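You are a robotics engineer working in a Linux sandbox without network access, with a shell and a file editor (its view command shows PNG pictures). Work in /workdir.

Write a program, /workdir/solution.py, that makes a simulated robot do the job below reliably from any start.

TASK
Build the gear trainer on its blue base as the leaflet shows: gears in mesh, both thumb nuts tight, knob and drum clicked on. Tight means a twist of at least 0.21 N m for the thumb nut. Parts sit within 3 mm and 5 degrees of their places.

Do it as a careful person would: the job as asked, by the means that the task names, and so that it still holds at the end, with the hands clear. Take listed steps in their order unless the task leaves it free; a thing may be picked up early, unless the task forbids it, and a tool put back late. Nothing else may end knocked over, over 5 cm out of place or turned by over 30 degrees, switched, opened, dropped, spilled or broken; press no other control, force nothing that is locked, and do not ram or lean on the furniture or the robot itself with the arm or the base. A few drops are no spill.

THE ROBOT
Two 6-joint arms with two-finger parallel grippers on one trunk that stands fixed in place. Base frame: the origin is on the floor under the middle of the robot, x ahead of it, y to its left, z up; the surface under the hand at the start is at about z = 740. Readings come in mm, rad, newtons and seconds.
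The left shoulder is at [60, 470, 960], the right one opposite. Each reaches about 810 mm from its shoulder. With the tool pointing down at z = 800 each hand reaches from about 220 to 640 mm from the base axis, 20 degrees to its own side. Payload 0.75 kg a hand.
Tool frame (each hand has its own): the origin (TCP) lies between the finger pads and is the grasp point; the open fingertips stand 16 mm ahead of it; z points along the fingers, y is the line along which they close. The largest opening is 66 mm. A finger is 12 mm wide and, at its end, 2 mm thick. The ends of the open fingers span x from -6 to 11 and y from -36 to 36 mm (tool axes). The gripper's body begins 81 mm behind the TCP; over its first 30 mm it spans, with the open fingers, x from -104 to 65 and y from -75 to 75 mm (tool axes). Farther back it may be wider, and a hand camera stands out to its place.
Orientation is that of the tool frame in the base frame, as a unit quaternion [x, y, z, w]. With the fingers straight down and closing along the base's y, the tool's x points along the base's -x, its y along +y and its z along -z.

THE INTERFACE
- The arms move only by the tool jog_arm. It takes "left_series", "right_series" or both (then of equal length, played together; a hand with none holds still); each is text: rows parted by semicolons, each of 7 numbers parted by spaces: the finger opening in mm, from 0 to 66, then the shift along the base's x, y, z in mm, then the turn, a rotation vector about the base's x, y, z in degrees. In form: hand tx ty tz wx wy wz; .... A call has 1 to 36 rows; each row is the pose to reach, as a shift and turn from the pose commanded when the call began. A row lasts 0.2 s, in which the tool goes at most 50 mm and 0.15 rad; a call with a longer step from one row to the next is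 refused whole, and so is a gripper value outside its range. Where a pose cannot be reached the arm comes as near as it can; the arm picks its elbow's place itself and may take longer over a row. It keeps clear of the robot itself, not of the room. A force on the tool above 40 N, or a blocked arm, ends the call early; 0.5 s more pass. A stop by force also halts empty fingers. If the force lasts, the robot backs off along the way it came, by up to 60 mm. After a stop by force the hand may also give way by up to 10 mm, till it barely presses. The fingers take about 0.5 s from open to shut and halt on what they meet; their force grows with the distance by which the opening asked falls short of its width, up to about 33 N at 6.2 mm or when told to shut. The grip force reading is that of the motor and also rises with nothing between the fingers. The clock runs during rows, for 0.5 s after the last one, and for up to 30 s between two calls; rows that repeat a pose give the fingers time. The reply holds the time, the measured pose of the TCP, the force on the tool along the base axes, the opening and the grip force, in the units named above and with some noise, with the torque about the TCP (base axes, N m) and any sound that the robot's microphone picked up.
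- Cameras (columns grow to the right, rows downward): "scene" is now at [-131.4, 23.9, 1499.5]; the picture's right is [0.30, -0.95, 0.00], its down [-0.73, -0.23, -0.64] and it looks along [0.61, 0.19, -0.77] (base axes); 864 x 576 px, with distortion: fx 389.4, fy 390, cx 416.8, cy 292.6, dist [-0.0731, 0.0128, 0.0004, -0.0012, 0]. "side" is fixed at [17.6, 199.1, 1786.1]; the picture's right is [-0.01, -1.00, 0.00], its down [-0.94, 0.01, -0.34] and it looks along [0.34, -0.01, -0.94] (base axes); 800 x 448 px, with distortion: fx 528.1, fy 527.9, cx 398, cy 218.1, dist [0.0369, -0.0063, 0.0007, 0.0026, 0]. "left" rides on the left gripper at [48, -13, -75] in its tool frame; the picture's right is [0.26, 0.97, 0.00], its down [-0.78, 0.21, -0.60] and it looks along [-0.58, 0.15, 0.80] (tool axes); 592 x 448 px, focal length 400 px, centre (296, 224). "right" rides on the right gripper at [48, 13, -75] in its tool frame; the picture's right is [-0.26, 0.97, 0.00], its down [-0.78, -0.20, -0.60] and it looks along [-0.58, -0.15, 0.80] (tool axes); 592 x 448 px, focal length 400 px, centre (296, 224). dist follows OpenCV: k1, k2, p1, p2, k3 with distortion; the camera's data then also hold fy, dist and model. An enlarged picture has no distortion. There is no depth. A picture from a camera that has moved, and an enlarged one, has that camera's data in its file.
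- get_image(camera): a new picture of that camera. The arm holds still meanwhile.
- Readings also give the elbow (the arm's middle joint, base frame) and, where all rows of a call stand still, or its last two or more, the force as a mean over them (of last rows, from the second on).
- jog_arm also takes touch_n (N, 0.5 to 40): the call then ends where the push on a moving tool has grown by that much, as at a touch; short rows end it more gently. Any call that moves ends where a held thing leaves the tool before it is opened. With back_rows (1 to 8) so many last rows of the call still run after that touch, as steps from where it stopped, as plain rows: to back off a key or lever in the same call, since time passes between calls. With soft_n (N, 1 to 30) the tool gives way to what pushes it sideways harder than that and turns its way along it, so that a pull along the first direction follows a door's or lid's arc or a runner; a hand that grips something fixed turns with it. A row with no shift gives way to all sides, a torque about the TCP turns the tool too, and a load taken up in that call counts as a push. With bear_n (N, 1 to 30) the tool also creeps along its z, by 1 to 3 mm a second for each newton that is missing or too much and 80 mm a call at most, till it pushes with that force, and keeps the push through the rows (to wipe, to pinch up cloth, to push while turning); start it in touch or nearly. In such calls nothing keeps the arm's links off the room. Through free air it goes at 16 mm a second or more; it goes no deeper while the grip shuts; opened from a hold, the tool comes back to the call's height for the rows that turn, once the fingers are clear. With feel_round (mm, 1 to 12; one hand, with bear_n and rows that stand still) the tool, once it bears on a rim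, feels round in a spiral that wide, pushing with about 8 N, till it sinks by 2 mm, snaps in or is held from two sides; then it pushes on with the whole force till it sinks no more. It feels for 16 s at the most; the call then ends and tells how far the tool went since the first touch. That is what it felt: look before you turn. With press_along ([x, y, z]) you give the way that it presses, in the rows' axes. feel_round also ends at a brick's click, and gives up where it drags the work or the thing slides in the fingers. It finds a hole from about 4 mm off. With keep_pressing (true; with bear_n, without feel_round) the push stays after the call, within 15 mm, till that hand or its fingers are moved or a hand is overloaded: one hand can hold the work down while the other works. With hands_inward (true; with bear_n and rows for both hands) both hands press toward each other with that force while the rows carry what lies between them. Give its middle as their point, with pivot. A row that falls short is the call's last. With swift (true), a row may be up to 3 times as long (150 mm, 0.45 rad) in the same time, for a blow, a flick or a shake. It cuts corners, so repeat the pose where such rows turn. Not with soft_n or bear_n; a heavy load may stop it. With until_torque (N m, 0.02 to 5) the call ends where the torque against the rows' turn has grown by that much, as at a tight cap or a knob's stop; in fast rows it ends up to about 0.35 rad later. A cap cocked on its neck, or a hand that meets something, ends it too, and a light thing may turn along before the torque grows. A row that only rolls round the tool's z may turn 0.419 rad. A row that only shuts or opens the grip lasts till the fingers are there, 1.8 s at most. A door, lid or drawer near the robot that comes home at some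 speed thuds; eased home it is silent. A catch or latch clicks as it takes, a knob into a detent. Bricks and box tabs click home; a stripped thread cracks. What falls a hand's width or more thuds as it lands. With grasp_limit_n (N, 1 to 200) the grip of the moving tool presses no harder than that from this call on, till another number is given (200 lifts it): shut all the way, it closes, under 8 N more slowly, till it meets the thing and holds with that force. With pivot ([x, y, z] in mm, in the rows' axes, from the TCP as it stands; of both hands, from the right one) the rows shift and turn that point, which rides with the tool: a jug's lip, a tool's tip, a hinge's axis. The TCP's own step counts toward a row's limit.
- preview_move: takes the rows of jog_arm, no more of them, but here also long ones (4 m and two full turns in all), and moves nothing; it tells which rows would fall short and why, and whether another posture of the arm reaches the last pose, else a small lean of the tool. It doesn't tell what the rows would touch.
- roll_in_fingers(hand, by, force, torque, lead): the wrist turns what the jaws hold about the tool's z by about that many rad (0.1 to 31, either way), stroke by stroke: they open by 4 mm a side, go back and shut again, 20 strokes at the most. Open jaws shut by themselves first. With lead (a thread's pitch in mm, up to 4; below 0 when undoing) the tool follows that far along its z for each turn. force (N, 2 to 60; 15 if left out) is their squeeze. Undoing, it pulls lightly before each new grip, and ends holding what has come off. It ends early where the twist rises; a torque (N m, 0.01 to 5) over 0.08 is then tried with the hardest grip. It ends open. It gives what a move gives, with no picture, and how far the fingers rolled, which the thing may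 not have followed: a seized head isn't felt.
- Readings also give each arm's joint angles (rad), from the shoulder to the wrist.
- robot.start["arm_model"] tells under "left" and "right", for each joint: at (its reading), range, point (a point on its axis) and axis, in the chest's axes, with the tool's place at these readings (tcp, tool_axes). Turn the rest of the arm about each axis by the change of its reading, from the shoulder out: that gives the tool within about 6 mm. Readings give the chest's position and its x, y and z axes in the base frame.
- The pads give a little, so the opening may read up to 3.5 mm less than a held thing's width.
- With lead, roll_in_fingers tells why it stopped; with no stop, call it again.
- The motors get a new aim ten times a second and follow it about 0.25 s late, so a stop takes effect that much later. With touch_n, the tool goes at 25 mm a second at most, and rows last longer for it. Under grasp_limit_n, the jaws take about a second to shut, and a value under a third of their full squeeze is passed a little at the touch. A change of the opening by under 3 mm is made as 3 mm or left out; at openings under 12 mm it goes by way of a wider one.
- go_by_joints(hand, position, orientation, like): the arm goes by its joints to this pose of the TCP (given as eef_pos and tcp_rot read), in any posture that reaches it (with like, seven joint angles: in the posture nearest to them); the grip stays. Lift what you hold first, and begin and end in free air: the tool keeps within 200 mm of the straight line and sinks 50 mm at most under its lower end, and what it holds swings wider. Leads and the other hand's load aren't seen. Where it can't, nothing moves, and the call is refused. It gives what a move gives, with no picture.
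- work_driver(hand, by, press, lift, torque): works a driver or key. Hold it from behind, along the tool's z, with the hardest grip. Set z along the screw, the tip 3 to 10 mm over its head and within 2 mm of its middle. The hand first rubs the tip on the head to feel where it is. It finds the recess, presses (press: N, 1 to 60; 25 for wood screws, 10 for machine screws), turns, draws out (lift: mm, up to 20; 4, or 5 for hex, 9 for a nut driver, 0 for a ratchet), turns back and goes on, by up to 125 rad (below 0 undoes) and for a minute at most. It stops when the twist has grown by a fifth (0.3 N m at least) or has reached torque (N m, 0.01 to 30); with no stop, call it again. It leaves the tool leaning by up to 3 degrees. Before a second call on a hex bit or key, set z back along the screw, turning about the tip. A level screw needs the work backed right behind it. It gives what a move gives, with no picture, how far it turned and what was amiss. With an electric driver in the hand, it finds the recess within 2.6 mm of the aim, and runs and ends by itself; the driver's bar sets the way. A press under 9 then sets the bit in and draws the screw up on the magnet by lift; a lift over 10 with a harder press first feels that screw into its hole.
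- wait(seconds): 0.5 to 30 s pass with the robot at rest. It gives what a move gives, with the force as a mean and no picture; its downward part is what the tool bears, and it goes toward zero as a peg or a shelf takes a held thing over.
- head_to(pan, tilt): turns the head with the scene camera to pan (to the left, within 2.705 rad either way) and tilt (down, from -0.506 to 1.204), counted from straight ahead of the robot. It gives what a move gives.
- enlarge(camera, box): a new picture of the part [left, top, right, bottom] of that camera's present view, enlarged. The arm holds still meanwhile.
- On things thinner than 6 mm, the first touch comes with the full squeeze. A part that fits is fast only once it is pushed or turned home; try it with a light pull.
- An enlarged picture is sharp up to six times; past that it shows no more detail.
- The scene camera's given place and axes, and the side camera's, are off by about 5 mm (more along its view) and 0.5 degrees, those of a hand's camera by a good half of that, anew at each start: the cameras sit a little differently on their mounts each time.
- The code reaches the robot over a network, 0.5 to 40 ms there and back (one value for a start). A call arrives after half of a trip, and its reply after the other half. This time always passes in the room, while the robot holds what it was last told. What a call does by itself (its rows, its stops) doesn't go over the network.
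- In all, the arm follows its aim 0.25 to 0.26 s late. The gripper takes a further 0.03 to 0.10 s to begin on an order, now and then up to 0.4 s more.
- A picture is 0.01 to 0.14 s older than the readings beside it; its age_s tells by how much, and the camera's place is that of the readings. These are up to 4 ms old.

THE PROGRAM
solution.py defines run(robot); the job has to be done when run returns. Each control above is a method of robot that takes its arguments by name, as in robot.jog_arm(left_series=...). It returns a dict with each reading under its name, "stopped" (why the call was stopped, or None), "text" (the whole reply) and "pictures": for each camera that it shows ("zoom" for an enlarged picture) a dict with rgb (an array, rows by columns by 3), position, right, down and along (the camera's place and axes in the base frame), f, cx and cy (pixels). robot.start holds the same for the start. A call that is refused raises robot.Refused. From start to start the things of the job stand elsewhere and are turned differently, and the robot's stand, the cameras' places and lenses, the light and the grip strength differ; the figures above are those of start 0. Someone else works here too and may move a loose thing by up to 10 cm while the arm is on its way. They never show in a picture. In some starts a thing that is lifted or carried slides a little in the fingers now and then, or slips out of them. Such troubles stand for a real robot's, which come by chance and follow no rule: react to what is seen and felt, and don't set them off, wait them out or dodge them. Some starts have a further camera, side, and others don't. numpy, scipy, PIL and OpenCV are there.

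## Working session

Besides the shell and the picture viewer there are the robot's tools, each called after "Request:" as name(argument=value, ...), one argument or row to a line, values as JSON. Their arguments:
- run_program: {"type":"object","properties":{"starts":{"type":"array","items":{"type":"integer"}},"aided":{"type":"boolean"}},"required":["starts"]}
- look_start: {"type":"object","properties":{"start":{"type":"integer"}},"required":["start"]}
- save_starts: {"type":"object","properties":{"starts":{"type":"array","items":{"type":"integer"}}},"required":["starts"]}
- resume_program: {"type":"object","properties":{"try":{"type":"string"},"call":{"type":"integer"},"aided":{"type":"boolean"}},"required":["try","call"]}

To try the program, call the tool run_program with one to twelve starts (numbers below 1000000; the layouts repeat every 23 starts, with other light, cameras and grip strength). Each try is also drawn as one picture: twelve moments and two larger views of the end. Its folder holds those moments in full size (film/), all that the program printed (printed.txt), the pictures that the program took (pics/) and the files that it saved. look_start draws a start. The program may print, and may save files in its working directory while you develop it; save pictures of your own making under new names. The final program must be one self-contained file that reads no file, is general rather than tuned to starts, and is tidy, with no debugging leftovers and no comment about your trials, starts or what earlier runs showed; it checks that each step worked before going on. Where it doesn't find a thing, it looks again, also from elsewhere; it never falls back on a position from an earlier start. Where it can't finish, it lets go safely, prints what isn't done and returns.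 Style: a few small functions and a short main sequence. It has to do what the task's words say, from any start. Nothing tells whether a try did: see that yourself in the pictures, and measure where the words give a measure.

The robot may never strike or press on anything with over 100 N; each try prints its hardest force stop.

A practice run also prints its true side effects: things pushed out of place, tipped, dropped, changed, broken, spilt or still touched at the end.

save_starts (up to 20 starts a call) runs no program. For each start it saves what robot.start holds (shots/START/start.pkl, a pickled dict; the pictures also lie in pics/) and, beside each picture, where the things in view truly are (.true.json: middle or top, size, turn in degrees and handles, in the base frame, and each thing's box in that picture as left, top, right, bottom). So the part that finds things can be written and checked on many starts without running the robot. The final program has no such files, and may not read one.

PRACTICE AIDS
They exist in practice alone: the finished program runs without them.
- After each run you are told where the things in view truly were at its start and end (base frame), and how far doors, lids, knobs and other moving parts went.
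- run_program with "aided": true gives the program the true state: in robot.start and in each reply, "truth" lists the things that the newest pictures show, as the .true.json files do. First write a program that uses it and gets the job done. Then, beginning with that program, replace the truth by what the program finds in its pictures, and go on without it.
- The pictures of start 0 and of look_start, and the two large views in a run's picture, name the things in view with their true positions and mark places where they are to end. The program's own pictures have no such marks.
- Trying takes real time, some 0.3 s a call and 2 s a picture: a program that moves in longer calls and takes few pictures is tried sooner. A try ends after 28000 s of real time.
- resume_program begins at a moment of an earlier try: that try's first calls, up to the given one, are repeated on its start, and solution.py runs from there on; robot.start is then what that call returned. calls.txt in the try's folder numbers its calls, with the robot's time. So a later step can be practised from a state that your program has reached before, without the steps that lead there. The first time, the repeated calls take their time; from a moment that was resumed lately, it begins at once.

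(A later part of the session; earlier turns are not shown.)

View /tmp/a.png

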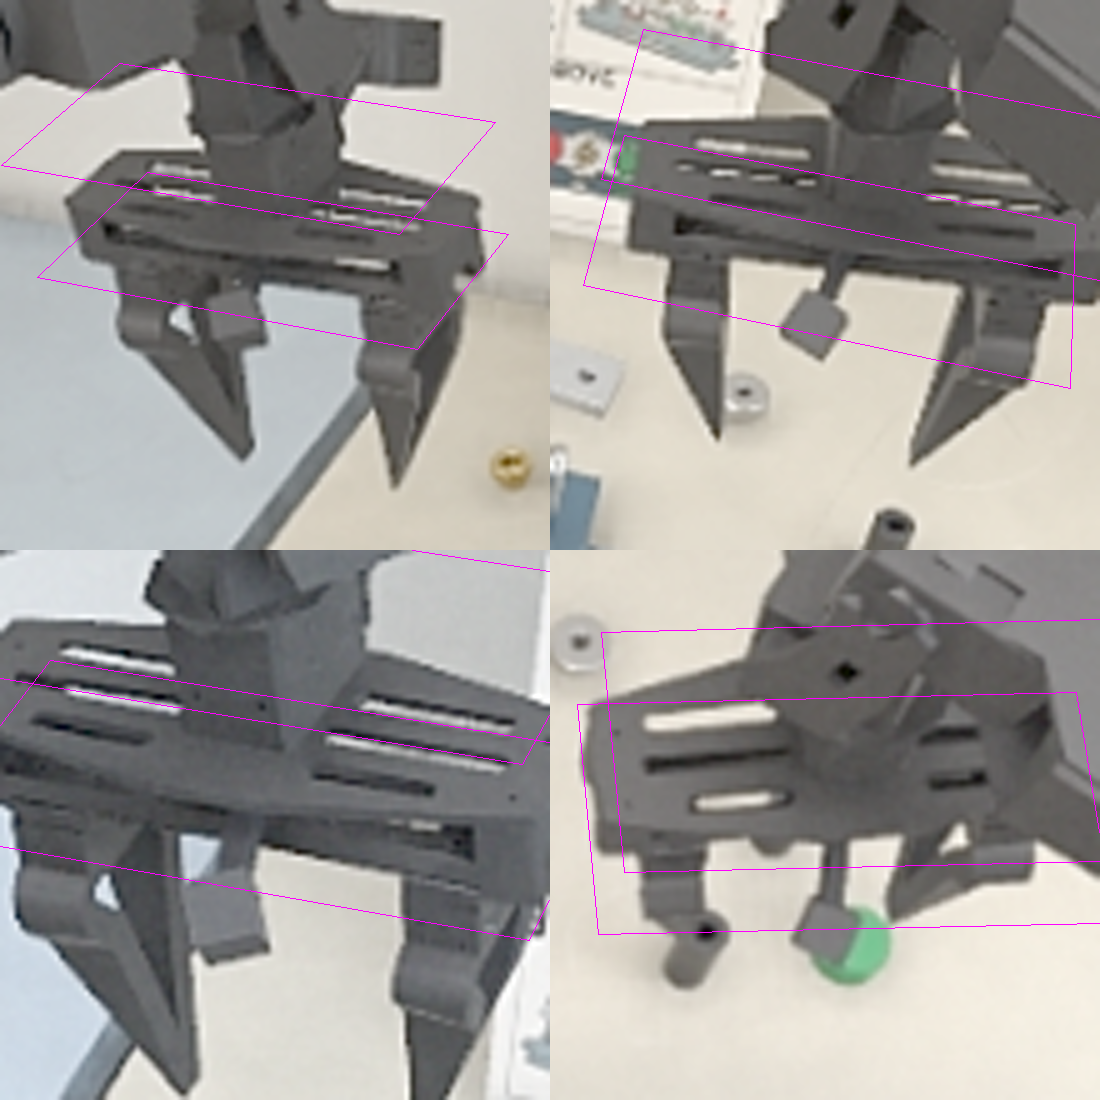

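```bash
cd /workdir; wc -l src/*.py; cat src/a_geometry.py; cat /tmp/p8.py; cat /tmp/p9.py
```

```text
   81 src/a_geometry.py
  146 src/b_shapes.py
   77 src/b_things.py
  293 src/c_vision.py
  232 src/d_bench.py
  302 src/e_arm.py
  227 src/f_plan.py
  294 src/g_skills.py
  313 src/h_job.py
 1965 total
"""Builds the gear trainer with two soft arms, guided by model-based vision.

Lengths are in mm. Poses are 4 x 4 matrices in the robot's base frame. A part's own frame has its
origin in the middle of its underside, and z points up when the part is the right way up.
"""
from contextlib import suppress
from dataclasses import dataclass, replace
from functools import cache
from itertools import product

import cv2
import numpy as np
from numpy import radians as rad
from numpy.linalg import inv, norm
from scipy.linalg import block_diag
from scipy.spatial import ConvexHull
from scipy.spatial.transform import Rotation

# ---------------------------------------------------------------- geometry

X, Y, Z = np.eye(3)
HANDS = ("left", "right")
SIDE = {"left": -1, "right": 1}
TABLE = 740.0
DECK_EDGE, DECK_UNDERSIDE, DECK_TOP = 185, 774, 850     # the robot's own deck, which may jut out over the table


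def turn(vector):
    return cv2.Rodrigues(np.asarray(vector, float))[0]


def turn_of(rotation):
    return Rotation.from_matrix(rotation[:3, :3]).as_rotvec()


def pose(rotation=None, place=(0, 0, 0)):
    result = np.eye(4)
    result[:3, 3] = place
    if rotation is not None:
        result[:3, :3] = rotation
    return result


def shift(x, y, z):
    return pose(place=(x, y, z))


def spin(axis, degrees):
    return pose(turn(axis * rad(degrees)))


def apply(frame, points):
    return np.asarray(points, float) @ frame[:3, :3].T + frame[:3, 3]


def unit(vectors):
    return vectors / np.maximum(norm(vectors, axis=-1, keepdims=True), 1e-9)


def angle(a, b):
    return np.degrees(np.arctan2(norm(np.cross(a, b)), np.dot(a, b)))


def turn_between(a, b):
    return turn(unit(np.cross(a, b)) * rad(angle(a, b)))


def nudged(frame, step, about):
    """The frame turned by step[3:] about a point and shifted by step[:3]."""
    rotation = turn(step[3:])
    return pose(rotation, about + step[:3] - rotation @ about) @ frame


def step_between(old, new, about):
    change = new @ inv(old)
    return np.r_[apply(change, about) - about, turn_of(change)]


def circle(count, phase=0.0):
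    a = np.arange(count) * 2 * np.pi / count + phase
    return np.c_[np.cos(a), np.sin(a), np.zeros(count)]
exec(open('/workdir/dev/ck.py').read())
np.set_printoptions(precision=2,suppress=True,linewidth=200)
def show(b,t,part):
    leg=plan(b,t,part.frame)
    print(' ',t.shape.name,t.heart,'tilt %.0f'%t.tilt,'cost %.1f'%leg.cost,leg.arm.hand,'tool z',leg.tool[:3,2],'x',leg.tool[:3,0],'yz %.2f'%leg.tool[2,1],'q',leg.arm.joints_for(leg.tool),'last' if leg.last else leg.target[:3,3])
for run,call in (('040_start41',104),('043_start64',102),('043_start87',107),('043_start110',114)):
    b,todo=bench_at(run,call); b.recentre(); print(run,b.base.heart); show(b,b.loose(WHITE)[0],todo[0].part(b))
t=b.loose(WHITE)[0]; h=t.heart; heading=np.degrees(np.arctan2(t.frame[0,2],-t.frame[1,2]))
for tilt in (30,32,34,36,38,40):
    print(tilt,[ '%.0f'%pick_cost(b,(u:=lying(WHITE,tilt,heading+dh,np.r_[h[0]+dx,h[1],TABLE])),[u,*b.besides(t)]) for dh in (-6,0,6) for dx in (-4,4)])
b,todo=bench_at('043_start38',366); b.recentre(); print(b.base.heart); t=b.loose(BUSH)[0]
for dx in (0,-5,-10,10,20,30):
    f=t.frame; t.frame=shift(dx,0,0)@f; show(b,t,todo[0].part(b)); t.frame=f
exec(open('/workdir/dev/ck.py').read())
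np.set_printoptions(precision=1,suppress=True,linewidth=200)
def worst(relief,T,gap):
    out=[]
    for pts,wide in zip(hand_points(round(gap)),(False,True)):
        d=np.array([relief.over(T[None],p[None],wide)[0] for p in pts]); k=d.argmin(); out.append(f'{d[k]:.1f} at tool {pts[k]} world {apply(T,pts[k])}')
    return out
b,todo=bench_at('043_start110',114); b.recentre(); t=b.loose(WHITE)[0]; relief=Relief(b.besides(t)); g=grips(WHITE)[-2]
fr=t.frame@spin(Z,np.degrees(np.arctan2(-t.frame[2,0],t.frame[2,1])))
print(b.rack.heart, apply(b.rack.frame,RACK.corners).max(0))
for d in (340,350,355): print(d,worst(relief,fr@spin(Z,d)@g.tool,g.width+9))
b,todo=bench_at('043_start38',366); b.recentre(); t=b.loose(BUSH)[0]; relief=Relief(b.things); arm=b.arms[0]
for g in grips(BUSH)[:72]:
    for d in range(0,360,90):
        T=t.frame@spin(Z,d-np.degrees(np.arctan2(t.frame[1,0],t.frame[0,0])))@g.tool
        if T[0,2]<-0.6 and T[2,2]<-0.3: print('lean %.0f'%angle(T[:3,2],-Z),'xz %.1f'%T[2,0],np.round(arm.joints_for(T),2).tolist(),worst(relief,T,35))
```

```bash
cd /workdir; cat src/f_plan.py
```

```text
# ---------------------------------------------------------------- planning

def surface(corners, gap):
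    """Points all over a four-sided patch."""
    a, b, c, d = np.asarray(corners, float)
    u, v = (np.linspace(0, 1, int(length / gap) + 2) for length in (max(norm(b - a), norm(c - d)), norm(d - a)))
    u, v = (grid.reshape(-1, 1) for grid in np.meshgrid(u, v))
    return (a * (1 - u) + b * u) * (1 - v) + (d * (1 - u) + c * u) * v


@cache
def hand_points(gap):
    """Points on the fingertips, and points on the rest of the hand."""
    tips, rest = [], []
    for tip, knuckle, root in finger_sections(gap):
        middle = (tip + knuckle) / 2
        lengths = ((tips, tip, middle, 4), (rest, middle, knuckle, 10), (rest, knuckle, root, 12))
        for points, one, other, pitch in lengths:
            points += [surface([one[k - 1], one[k], other[k], other[k - 1]], pitch) for k in range(4)]
    for low, high in (((-38, -75, -125), (38, 75, -81)), ((31, -30, -92), (65, 30, -58)),
                      ((-104, -25, -150), (-38, 25, -90)), ((-35, -35, -230), (35, 35, -125))):
        grid = np.stack(np.meshgrid(*map(np.linspace, low, high, np.subtract(high, low) // 16 + 2)), -1).reshape(-1, 3)
        rest.append(grid[((grid == low) | (grid == high)).any(1)])
    return [np.unique(np.concatenate(points).round(1), axis=0).astype(np.float32) for points in (tips, rest)]


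class Relief:
    """The heights of all that stands on the bench, widened a little and widened much."""
    CORNER, SIZE = np.array([50, -850]), np.array([950, 1700])

    def __init__(self, things):
        heights = np.full(self.SIZE, TABLE, np.float32)
        for thing in things:
            cells = self.cells(apply(thing.frame, thing.shape.corners))
            patch = tuple(slice(low, high + 1) for low, high in zip(cells.min(0), cells.max(0)))
            points = np.dstack([*np.mgrid[patch] + self.CORNER[:, None, None], heights[patch]])
            heights[patch] = np.maximum(heights[patch], top_at([thing], points))
        self.maps = [cv2.dilate(heights, disc(width)) for width in (7, 17)]
        self.maps[1][self.maps[1] == TABLE] -= 2.5      # the bare table needs less margin than things on it

    def cells(self, points):
        return np.clip((points[..., :2] - self.CORNER + 0.5).astype(np.int32), 0, self.SIZE - 1)

    def over(self, frames, points, wide=True, level=False):
        """For each frame, by how much the points that ride with it (or the table under them) are above everything."""
        result = []
        for batch in np.array_split(np.float32(frames), len(frames) // 1000 + 1):
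            placed = np.float32(points) @ batch[:, :3, :3].swapaxes(1, 2) + batch[:, None, :3, 3]
            cells, heights = self.cells(placed), TABLE if level else placed[..., 2]
            at_deck = (placed[..., 0] < DECK_EDGE + 5 * wide) & (level or heights > DECK_UNDERSIDE)
            result.append((heights - np.where(at_deck, DECK_TOP, self.maps[wide][cells[..., 0], cells[..., 1]])).min(1))
        return np.concatenate(result)

    def room(self, tools, gap):
        tips, rest = hand_points(round(gap))
        return np.minimum(self.over(tools, tips, False), self.over(tools, rest) - 3)


def strain(arm, tools, leeway=0.0):
    """How awkward each pose is for the arm, or infinity where it can't work in it."""
    joints = arm.joints_for(tools)
    _, q2, q3, q4, q5, q6 = joints.T
    bend, lean = q3 - KINK, np.arccos(np.clip(-tools[:, 2, 2], -1, 1))
    able = ((joints > LOWEST - leeway) & (joints < HIGHEST + leeway)).all(1)
    stretch = 30 * ramp(bend, 0.45, 0.2) + 2 * ramp(bend, 0.9, 0.4) ** 2 + 14 * ramp(q2, 1.1, 1.205) ** 2
    wrist = 0.3 * q4 ** 2 + 0.1 * q6 ** 2 + 3 * ramp(q5, 0.6, 0.2) + 2 * ramp(abs(q6), 2.4, 2.85)
    attitude = (lean / 0.6) ** 2 + 2 * ramp(-tools[:, 2, 0], 0.25, 0.8)
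    return np.where(able, stretch + wrist + attitude, np.inf)


def rate(arm, tools, relief, gap):
    """The cost of working at each pose with the fingers that far open."""
    cost = np.full(len(tools), np.inf)
    able = (abs(tools[:, 2, 1]) < 0.85) & (tools[:, 2, 2] < -0.36)
    if not able.any():
        return cost
    cost[able] = strain(arm, tools[able]) + (tools[able, 2, 1] / 0.22) ** 2
    for miss in arm.misses:
        cost += 6 * (norm((tools - miss)[:, :3, 3], axis=1) < 15) * (tools[:, :3, 0] @ miss[:3, 0] > 0.8)
    able = np.isfinite(cost)
    cost[able] += np.where(relief.room(tools[able], gap) > 0.3, 0, np.inf)
    return cost


@dataclass(eq=False)
class Grip:
    tool: np.ndarray        # in the part's frame
    width: float
    cost: float
    final: bool             # whether the part can be fitted in this grip


@cache
def grips(shape):
    """The ways to pinch a part, but for turns about its axis."""
    result, length = [], shape.corners[:, 2].max()
    for y, z, full_reach, width in shape.holds:
        foot = shape in GEARS and z < 16
        pitches = (range(-50, 51, 10) if shape is BRIDGE else range(110, 251, 10) if foot
                   else range(-100, 101, 5) if shape in GEARS else range(-180, 180, 5))
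        for pitch, roll in product(pitches, (0, -7, 7) if shape is BRIDGE else [0]):
            sin, cos = np.sin(rad(pitch)), np.cos(rad(pitch))
            reach = full_reach if cos > 0 else min(full_reach, length - z - 1.5)
            aside, deeper = 3.5 * np.clip(2.3 * sin * cos, -1, 1), 4 * sin ** 4
            lower = reach - (5 - abs(aside)) * abs(sin) - deeper * abs(cos) - 0.2 * abs(roll)
            tool = (shift(0, y, z - lower * np.clip(2.5 * cos, -1, 1)) @ spin(Z, 90) @ spin(X, roll) @ spin(Y, pitch)
                    @ DOWN @ shift(*aside * X + deeper * Z - TIP))
            result.append(Grip(tool, width, (y / 20) ** 2 + abs(roll) / 3 + 6 * foot, abs(y) < 50 and not foot))
    end_to_end = [] if shape is BRIDGE or shape in GEARS else [(-5, length / 2, length)]
    return result + [Grip(shift(0, 0, z) @ spin(X, side) @ shift(*-radius * Z - TIP), width, 10, False)
                     for (radius, z, width), side in product(shape.rims + end_to_end, (90, -90))]


def alike(shape, frame, fine=True):
    """The frames that differ from a part's by a turn that doesn't matter to the fingers."""
    turns = (0, 180) if shape is BRIDGE else range(0, 360, 5 if fine else 30)
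    if shape is not BRIDGE and abs(frame[2, 2]) < 0.98:
        frame = frame @ spin(Z, np.degrees(np.arctan2(-frame[2, 0], frame[2, 1])))
        turns = np.add.outer((0, 180), range(-70, 71, 10) if fine else [0]).ravel()
    return np.array([frame @ spin(Z, degrees) for degrees in turns])


def rate_grips(choices, shape, frames, relief, slack):
    """The cost of each choice of arm and grip for each frame of a part, and its tool pose for the first frame."""
    turned = [alike(shape, frame, len(frames) == 1) for frame in frames]
    starts, first, turned = np.cumsum([0, *map(len, turned[:-1])]), turned[0], np.concatenate(turned)
    costs = np.array([rate(arm, turned @ grip.tool, relief, min(grip.width + slack, WIDE)) + grip.cost / 2
                      for arm, grip in choices])
    tools = [first[cost[:len(first)].argmin()] @ grip.tool for cost, (_, grip) in zip(costs, choices)]
    return np.minimum.reduceat(costs, starts, axis=1).T, tools


def table_places(bench, shape, tilts, relief):
    """Frames in which a part can be put down on the table, and how risky each is."""
    places = apply(bench.base.frame, list(product(range(-195, 140, 45), range(-405, 370, 45), [0]))) * (1, 1, 0)
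    ways = [lying(shape, tilt, heading, TABLE * Z).frame for tilt in tilts
            for heading in (range(0, 180, 30) if shape is BRIDGE else range(0, 360, 45) if tilt % 180 else [0])]
    frames = np.array([shift(*place) @ way for way in ways for place in places])
    frames = frames[[bench.on_worktop(apply(frame, shape.corners), 35).all() for frame in frames]]
    frames = frames[relief.over(frames, shape.points * 1.2 - 0.2 * shape.heart, level=True) >= 0]
    upright, overhanging = frames[:, 2, 2] > 0.99, frames[:, 2, 2] < -0.34
    return frames, 3.0 * ~upright + 8 * (upright | overhanging) * (shape in GEARS)


def resting_places(bench, shape, relief):
    """Frames in which a part can wait for a new grip, and how risky each is. A gear can also stand in the rack."""
    frames, risks = table_places(bench, shape, shape.steady_tilts, relief)
    if shape in GEARS:
        holes = np.array([bench.rack.frame @ shift(x, y, 6) for x, y in RACK_HOLES])
        holes = holes[relief.over(holes, shape.points[shape.points[:, 2] > 17]) > 0]
        frames, risks = np.r_[frames, holes], np.r_[risks, np.zeros(len(holes))]
    return frames, risks


def pick_costs(arms, thing, things):
    """For each choice of arm and grip: the cost of picking a thing up, the tool's pose and the fingers' slack."""
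    choices = list(product(arms, grips(thing.shape)))
    relief = Relief([other for other in things if other is not thing or thing.shape not in GEARS])
    (wide, wide_tools), (narrow, narrow_tools) = (rate_grips(choices, thing.shape, [thing.frame], relief, slack)
                                                  for slack in (18, 9))
    return np.minimum(wide, narrow + 3)[0], [(one, 18) if roomy else (other, 9) for one, other, roomy
                                             in zip(wide_tools, narrow_tools, (wide <= narrow + 3)[0])]


@dataclass
class Leg:
    """One pick, and where the part then goes."""
    thing: Thing
    arm: Arm
    grip: Grip
    tool: np.ndarray
    slack: float
    target: np.ndarray
    cost: float
    last: bool


def plan(bench, thing, goal, later=None):
    """The first leg of the cheapest way to bring a part to its goal, with up to three changes of grip.

    If later lists what will be built before the part's turn, it's only brought to where it can wait.
    """
    shape = thing.shape
    choices = list(product(bench.arms, grips(shape)))
    picks, approaches = pick_costs(bench.arms, thing, bench.things)
    relief = Relief(bench.besides(thing) + (later or []))
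    fits = 1.5 * rate_grips(choices, shape, [goal], relief, 6)[0] + [0 if grip.final else np.inf for _, grip in choices]
    onward, targets = fits + (0 if later is None else np.inf), goal[None]
    if np.isfinite(picks.min()) and (picks + onward).min() > 14:
        frames, risks = resting_places(bench, shape, relief)
        stops = rate_grips(choices, shape, frames, relief, 22)[0]
        after = (stops + fits).min(1) + risks + 10
        for _ in range(2):
            after = np.minimum(after, (stops + (stops + after[:, None]).min(0)).min(1) + risks + 10)
        onward, targets = np.r_[onward, stops + after[:, None]], np.r_[targets, frames]
    total = picks + onward
    target, choice = np.unravel_index(total.argmin(), total.shape)
    return Leg(thing, *choices[choice], *approaches[choice], targets[target], total.min(), target == 0)


def pick_cost(bench, thing, things):
    return pick_costs(bench.arms, thing, things)[0].min()


def in_the_way(bench, thing):
    """A loose neighbour that keeps the hands from a thing, or None."""
    near = sorted(bench.loose(), key=lambda other: norm(other.heart - thing.heart))[1:]
    for count in range(min(len(near), 4) + 1):
        if np.isfinite(pick_cost(bench, thing, [other for other in bench.things if other not in near[:count]])):
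            return near[count - 1] if count else None


def shut_in_by(bench, part):
    """The loose things of other kinds that the hands could hardly get at once a part is fitted."""
    for thing in bench.loose():
        if thing.shape is not part.shape and norm(thing.heart - part.heart) < 320:
            after = pick_cost(bench, thing, [thing, part, *bench.fixed()])
            if after > 9 and after > pick_cost(bench, thing, [thing, *bench.fixed()]) + 3:
                yield thing


def is_shut_in(bench, thing):
    """Whether only fitted parts keep the hands from a loose thing."""
    return np.isinf(pick_cost(bench, thing, [thing, *bench.fixed()])) and np.isfinite(
        pick_cost(bench, thing, [thing, *(other for other in bench.things if other.shape not in PARTS)]))
```

```bash
cd /workdir; cat src/g_skills.py
```

```text
# ---------------------------------------------------------------- moving about

TOUCH = np.zeros(3)         # as a force: the way may not be free, but no push is wanted


def raised(frame, height):
    return shift(0, 0, height) @ frame


def travel(arm, target, relief):
    """Goes up, across and down, high enough for the hand and what it holds."""
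    start, goal, here = arm.joints, arm.joints_for(target), arm.tool
    way = target[:3, 3] - here[:3, 3]
    shares = np.r_[0, eased(int(max(norm(way) / 28, abs(goal - start).max() / 0.09)) + 2)]
    across = np.array([forward(arm.hand, start + (goal - start) * share + arm.errors[:6])[0] for share in shares])
    across[:, :3, 3] = here[:3, 3] + np.outer(shares, way)
    room = relief.room(across, max(arm.gap, arm.opening))
    if arm.load:
        room = np.minimum(room, relief.over(across @ arm.load.frame, arm.load.shape.points))
    far = norm(way[:2]) > 100
    across[:, 2, 3] = max((across[:, 2, 3] + np.maximum(15 + 7 * far - room, 0)).max(), (TABLE + 115) * far)
    up, down = (between(a, b, eased(int(abs(a[2, 3] - b[2, 3]) / 18) + 2))
                for a, b in ((here, across[0]), (across[-1], target)))
    if not arm.follow([*up, *across, *down]):
        raise Failed(f"the {arm.hand} arm was stopped on its way")


def parked(arm):
    return shift(300, -520 * SIDE[arm.hand], 1000) @ DOWN


def park(bench, busy=None):
    """Takes the arms, but for a busy one, out of each other's way and out of the scene camera's view."""
    for arm in bench.arms:
        if arm is not busy and norm((arm.tool - parked(arm))[:3, 3]) > 50:
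            travel(arm, parked(arm), Relief(bench.things))


def pointing(arm, place, lean, roll=0):
    """A tool pose at a place, with the fingers down but leaning away from the shoulder."""
    return outward(arm.hand, place) @ spin(Y, -lean) @ spin(Z, roll) @ DOWN


def viewpoint(arm, place, relief, roll=0, distances=(150, 200, 250)):
    """The cost and the pose of the best stand for a hand whose camera is to see a place."""
    tools = np.array([pointing(arm, place, lean, roll) @ shift(25, 0, -far)
                      for lean, far in product(range(0, 61, 10), distances)])
    costs = strain(arm, tools) + norm(tools[:, :3, 3] - place, axis=1) / 50
    costs[relief.room(tools, WIDE) < 30] = np.inf
    return costs.min(), tools[costs.argmin()]


def calibrate(bench, arm):
    """Looks at the base from three sides, to find the errors of the arm's readings and of its camera's mount."""
    park(bench, arm)
    relief, views, seen = Relief(bench.things), [arm.view()], 0
    for roll in (0, 75, -75, 35, -35):
        cost, tool = viewpoint(arm, bench.base.heart, relief, roll)
        if np.isfinite(cost) and seen < 3:
            travel(arm, tool, relief)
            views.append(arm.view())
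            if not seen:
                arm.find_mount(views)
            seen += all(arm.sight(views[-1], bench.base, FIXED, bench.things, least=0.5).thing for _ in range(2))
    note("calibrated", arm.hand, np.degrees(arm.errors[:6]), arm.errors[6:12], "sd", np.sqrt(np.diag(arm.doubt)) * np.r_[[57.3] * 6, [1] * 6, [57.3] * 3])  #dev
    if not seen:
        raise Failed(f"the {arm.hand} hand's camera doesn't find the base")


def look_from_over(bench, place, distances, roll=0):
    """Takes the hand that suits best to where its camera sees a place. Gives its arm, or None."""
    relief = Relief(bench.things)
    (cost, tool), arm = min(((viewpoint(arm, place, relief, roll, distances), arm) for arm in bench.arms),
                            key=lambda choice: choice[0][0])
    if np.isfinite(cost):
        park(bench, arm)
        arm.opening = WIDE
        travel(arm, tool, relief)
        return arm


def look_round(bench):
    """Looks for missing parts: with the scene camera, then from place to place with the hands' cameras."""
    park(bench)
    bench.survey()
    along_base = [(0, 0, 90), (0, 0, -90)]          # these see both sides of the bridge
    for x, y, roll in along_base + [(x, y, 0) for y in (0, 170, 340, -170, -340) for x in (120, -120)]:
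        if not any(map(bench.missing, PARTS)):
            return
        note("look round", [shape.name for shape in PARTS if bench.missing(shape)], x, y)  #dev
        if arm := look_from_over(bench, apply(bench.base.frame, (x, y, 0)), (230, 280), roll):
            bench.search([arm.view()], arm.blockers())
    bench.ghosts.clear()


# ---------------------------------------------------------------- handling parts

def turned_like(thing, frame):
    """A part's frame, turned about its own z to be as like another frame as can be, unless that turn matters."""
    if thing.shape is BRIDGE:
        return max(alike(BRIDGE, thing.frame), key=lambda turned: turned[:3, 0] @ frame[:3, 0])
    return pose(turn_between(frame[:3, 2], thing.frame[:3, 2]) @ frame[:3, :3], thing.frame[:3, 3])


def home_in(arm, target, tolerance):
    """Goes to a pose again and again, till the joints' friction leaves only a small miss."""
    for attempt in range(9):
        arm.move(target, 6)
        if norm((arm.tool - target)[:3, 3] * (1, 1, 0.6)) < tolerance + attempt ** 2 / 18:
            return
    raise Failed(f"the {arm.hand} hand can't get to its place")


def lookout(arm, tool, thing, relief, close):
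    """A free pose close over a grip, or farther back from it, from which the hand's camera sees the part."""
    offsets = [(0, (0, 22))] if close else product((0, 35), ((90, 0), (0, 70), (50, 0), (0, 40)))
    out = thing.way_out(tool)
    stands = np.array([shift(*up * out) @ tool @ shift(aside, 0, -back) for aside, (back, up) in offsets])
    stands[:, 2, 3] += np.maximum(15 - relief.room(stands, arm.opening), 0)
    _, down, ahead = np.array([apply(inv(stand @ arm.mount), thing.heart) for stand in stands]).T
    return stands[np.argmin(2 * np.isinf(strain(arm, stands, 0.02)) + (down < -0.48 * ahead))]


def approach(bench, arm, thing, tool):
    """Looks at a part from afar and from close by. Gives the tool's pose for the grip as the part really lies."""
    relief = Relief(bench.things)
    for across in (4, 1):
        travel(arm, lookout(arm, tool, thing, relief, across == 1), relief)
        level = thing.tilt % 178 < 2
        doubt = spread([across, across, 0.3, 0.2, 0.2, 5] if level else [across, across, 1.5, 4, 4, 6])
        view = arm.view()
        seen = arm.find_part(view, lookalikes(thing), doubt, bench.besides(thing), 5 * across)
        if seen is None:
            bench.things.remove(thing)
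            bench.ghosts.append(thing)
            arm.misses.append(tool)
            bench.search([view], arm.blockers(), [SURE])
            raise Failed(f"the {thing.shape.name} isn't where it was")
        tool = turned_like(seen, thing.frame) @ inv(thing.frame) @ tool
        moved, thing.frame = seen.strays(thing, 15), seen.frame
        if moved:
            raise Failed(f"the {thing.shape.name} has moved")
    return tool


def let_go(arm, thing, opening):
    arm.load = None
    arm.set_fingers(opening)
    arm.move(shift(*25 * thing.way_out(arm.tool)) @ arm.tool, 8)


def pick(bench, leg):
    """Pinches a part, and checks that the fingers hold it."""
    arm, thing = leg.arm, leg.thing
    park(bench, arm)
    arm.opening = min(leg.grip.width + leg.slack, WIDE)
    tool = approach(bench, arm, thing, leg.tool)
    home_in(arm, shift(*12 * thing.way_out(tool)) @ tool, 2.5)
    home_in(arm, tool, 1.3)
    load = inv(arm.tool) @ thing.frame
    off_middle = apply(load, apply(inv(thing.frame) @ tool, TIP))[1]
    arm.set_fingers(0)
    note("gripped", thing.shape.name, "gap", arm.gap, "force", arm.reading("gripper_force"), "in tool", load[:3, 3], "planned", inv(leg.grip.tool)[:3, 3])  #dev
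    bench.things.remove(thing)
    if not -4.5 < arm.gap - leg.grip.width < 2:
        arm.misses.append(tool)
        let_go(arm, thing, leg.grip.width + leg.slack)
        raise Failed(f"the fingers missed the {thing.shape.name}")
    arm.load = replace(thing, frame=shift(0, -off_middle, 0) @ load)
    if thing.under_deck:
        arm.move(shift(thing.under_deck + 8, 0, 5) @ arm.tool, 6, TOUCH)


def bring(arm, frame, pace=6, force=None, **options):
    return arm.move(frame @ inv(arm.load.frame), pace, force, **options)


def height_over(arm, frame):
    return arm.held.frame[2, 3] - frame[2, 3]


def best_turn(arm, goal, relief):
    """The held part's goal, turned about its own z so as to suit the hand."""
    goals = np.array([goal @ spin(Z, degrees) for degrees in range(0, 360, 180 if arm.load.shape is BRIDGE else 5)])
    tools = goals @ inv(arm.load.frame)
    clash = np.maximum(0.3 - relief.room(tools, arm.gap + 6), 0)
    costs = strain(arm, tools, 0.02) + (tools[:, 2, 1] / 0.22) ** 2 + 10 * (clash > 0) + 20 * clash
    costs += 0.12 * norm(arm.joints_for(tools) - arm.joints, axis=1) ** 2
    note("turn", costs.min(), "clash", clash[costs.argmin()])  #dev
    if costs.min() > 120:
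        raise Failed(f"the {arm.load.shape.name} can't be put down in this grip")
    return goals[costs.argmin()]


def hover(bench, arm, goal, heights, must_see=True):
    """Brings the held part over a goal at falling heights, looking at each. Gives the goal turned like the part."""
    relief, grip = Relief(bench.things), arm.load.frame
    goal = best_turn(arm, goal, relief)
    for height in heights:
        target = raised(goal, height) @ inv(arm.load.frame)
        travel(arm, target, relief) if height == heights[0] else home_in(arm, target, 2.5)
        view, rack = arm.view(), bench.rack
        arm.take_bearing(view, bench.things)
        if norm(goal[:3, 3] - rack.heart) < 62:
            seen = arm.sight(view, rack, spread([1.5, 1.5, 0.3, 0.1, 0.1, 0.7]), bench.things).thing or rack
            goal, rack.frame = seen.frame @ inv(rack.frame) @ goal, seen.frame
        if not arm.sight_load(view, bench.things) and must_see:
            raise Failed(f"the {arm.load.shape.name} isn't to be seen in the fingers")
        slid = step_between(grip, arm.load.frame, TIP)
        if norm(slid[:3]) > 3.5 or angle(grip[:3, 2], arm.load.frame[:3, 2]) > 6:
            return hover(bench, arm, goal, heights, must_see)
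        goal = turned_like(replace(arm.load, frame=goal), arm.held.frame)
    return goal


def jiggle(arm, frame, radius):
    """Twists the held part to and fro about a frame, and leads it round a small circle."""
    twist = {RED: 20, GREEN: 12, BRIDGE: 1}.get(arm.load.shape, 5)
    sways = np.sin(np.linspace(0, np.pi, 20))[:, None] ** 0.5 * circle(20)
    frames = [shift(*radius * sway) @ frame @ spin(Z, twist * sway[1]) for sway in np.nan_to_num(sways)]
    arm.follow([frame @ inv(arm.load.frame) for frame in frames], TOUCH)


def sink(arm, goal, entry):
    """Lowers the held part in stages, and jiggles it where it sticks. Tells whether it got down."""
    for height in [*np.arange(entry - 4.5, 4, -11), -3]:
        bring(arm, raised(goal, height), 3, TOUCH)
        for radius in (0, 2, None):
            left = height_over(arm, goal)
            note("sink", "aim", height, "at", step_between(goal, arm.held.frame, goal[:3, 3]) * (1, 1, 1, 57.3, 57.3, 57.3), "F", arm.reading("contact_force"))  #dev
            if left < max(height + 2.5 + 2 * (height < entry - 10), 2.2):
                break
            if radius is None:
                return left < 4.5 and norm((arm.held.frame - goal)[:3, 3]) < entry - 3
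            felt = shift(*(arm.held.frame - goal)[:2, 3], 0) @ goal
            jiggle(arm, raised(goal if radius else felt, max(height, left - 5)), radius)
            goal = felt if arm.load.shape is PILLAR and left < entry - 4 else goal
            bring(arm, raised(goal, height), 3, TOUCH)
    return True


def insert(bench, arm, goal, entry):
    """Fits the held part, which meets its hole or shaft at the height entry. Gives the frame that it ends in."""
    for swung, across in ((0, 0), (2.5, 0), (-2.5, 0), (0, 2), (0, -2)):
        goal = hover(bench, arm, goal, (entry + 24, entry + 10))
        aside = swung * unit(np.cross(arm.tool[:3, 1], Z)) + across * unit(arm.tool[:3, 1] * (1, 1, 0))
        home_in(arm, shift(*aside) @ raised(goal, entry + 2.5) @ inv(arm.load.frame), 0.7)
        if sink(arm, shift(*aside) @ goal, entry):
            return goal
        bring(arm, raised(goal, entry + 24), 5)
    raise Failed(f"the {arm.load.shape.name} doesn't go in")


def release(bench, arm, frame):
    """Lets go of the held part, which is expected to stay in the frame, and rises from it."""
    thing = replace(arm.load, frame=frame)
    arm.move(arm.tool, force=TOUCH)
    bench.things.append(thing)
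    let_go(arm, thing, arm.gap + 10)
    return thing


def set_down(bench, arm, frame):
    """Puts the held part on the table or into the rack."""
    if frame[2, 2] > 0.99 and frame[2, 3] > TABLE + 3:
        return release(bench, arm, insert(bench, arm, frame, 16))
    frame = hover(bench, arm, frame, (28, 14), must_see=False)
    home_in(arm, raised(frame, 4) @ inv(arm.load.frame), 2)
    bring(arm, raised(frame, -2), 2, TOUCH)
    return release(bench, arm, frame)


def set_aside(bench, arm):
    """Puts whatever the hand holds down in the best place on the table, at worst tilted as it is held."""
    shape, relief = arm.load.shape, Relief(bench.things)
    choices = [(arm, Grip(spin(Z, degrees) @ inv(arm.load.frame), arm.gap, 0, False))
               for degrees in range(0, 180, 180 if shape is BRIDGE else 10)]
    for tilts, clash in product((shape.steady_tilts, [arm.held.tilt]), (0, 5)):
        frames, risks = table_places(bench, shape, tilts, relief)
        costs = rate_grips(choices, shape, raised(frames, clash), relief, 12)[0].min(1) + risks
        if np.isfinite(costs.min()):
            return set_down(bench, arm, frames[costs.argmin()])
    raise Failed(f"there's no place to put the {shape.name} down")


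def look_at(bench, arm, thing, rises=(0,)):
    """Looks for a part on the trainer, at several heights over where it should be. Gives it as seen, or None."""
    view = arm.view()
    arm.take_bearing(view, bench.things)
    doubt = spread([0.7, 0.7, 5, 1.5, 1.5, 1 if thing.shape is BRIDGE else 8])
    guesses = [replace(guess, frame=raised(guess.frame, rise)) for guess in lookalikes(thing) for rise in rises]
    return arm.find_part(view, guesses, doubt, bench.besides(thing), 0)
```

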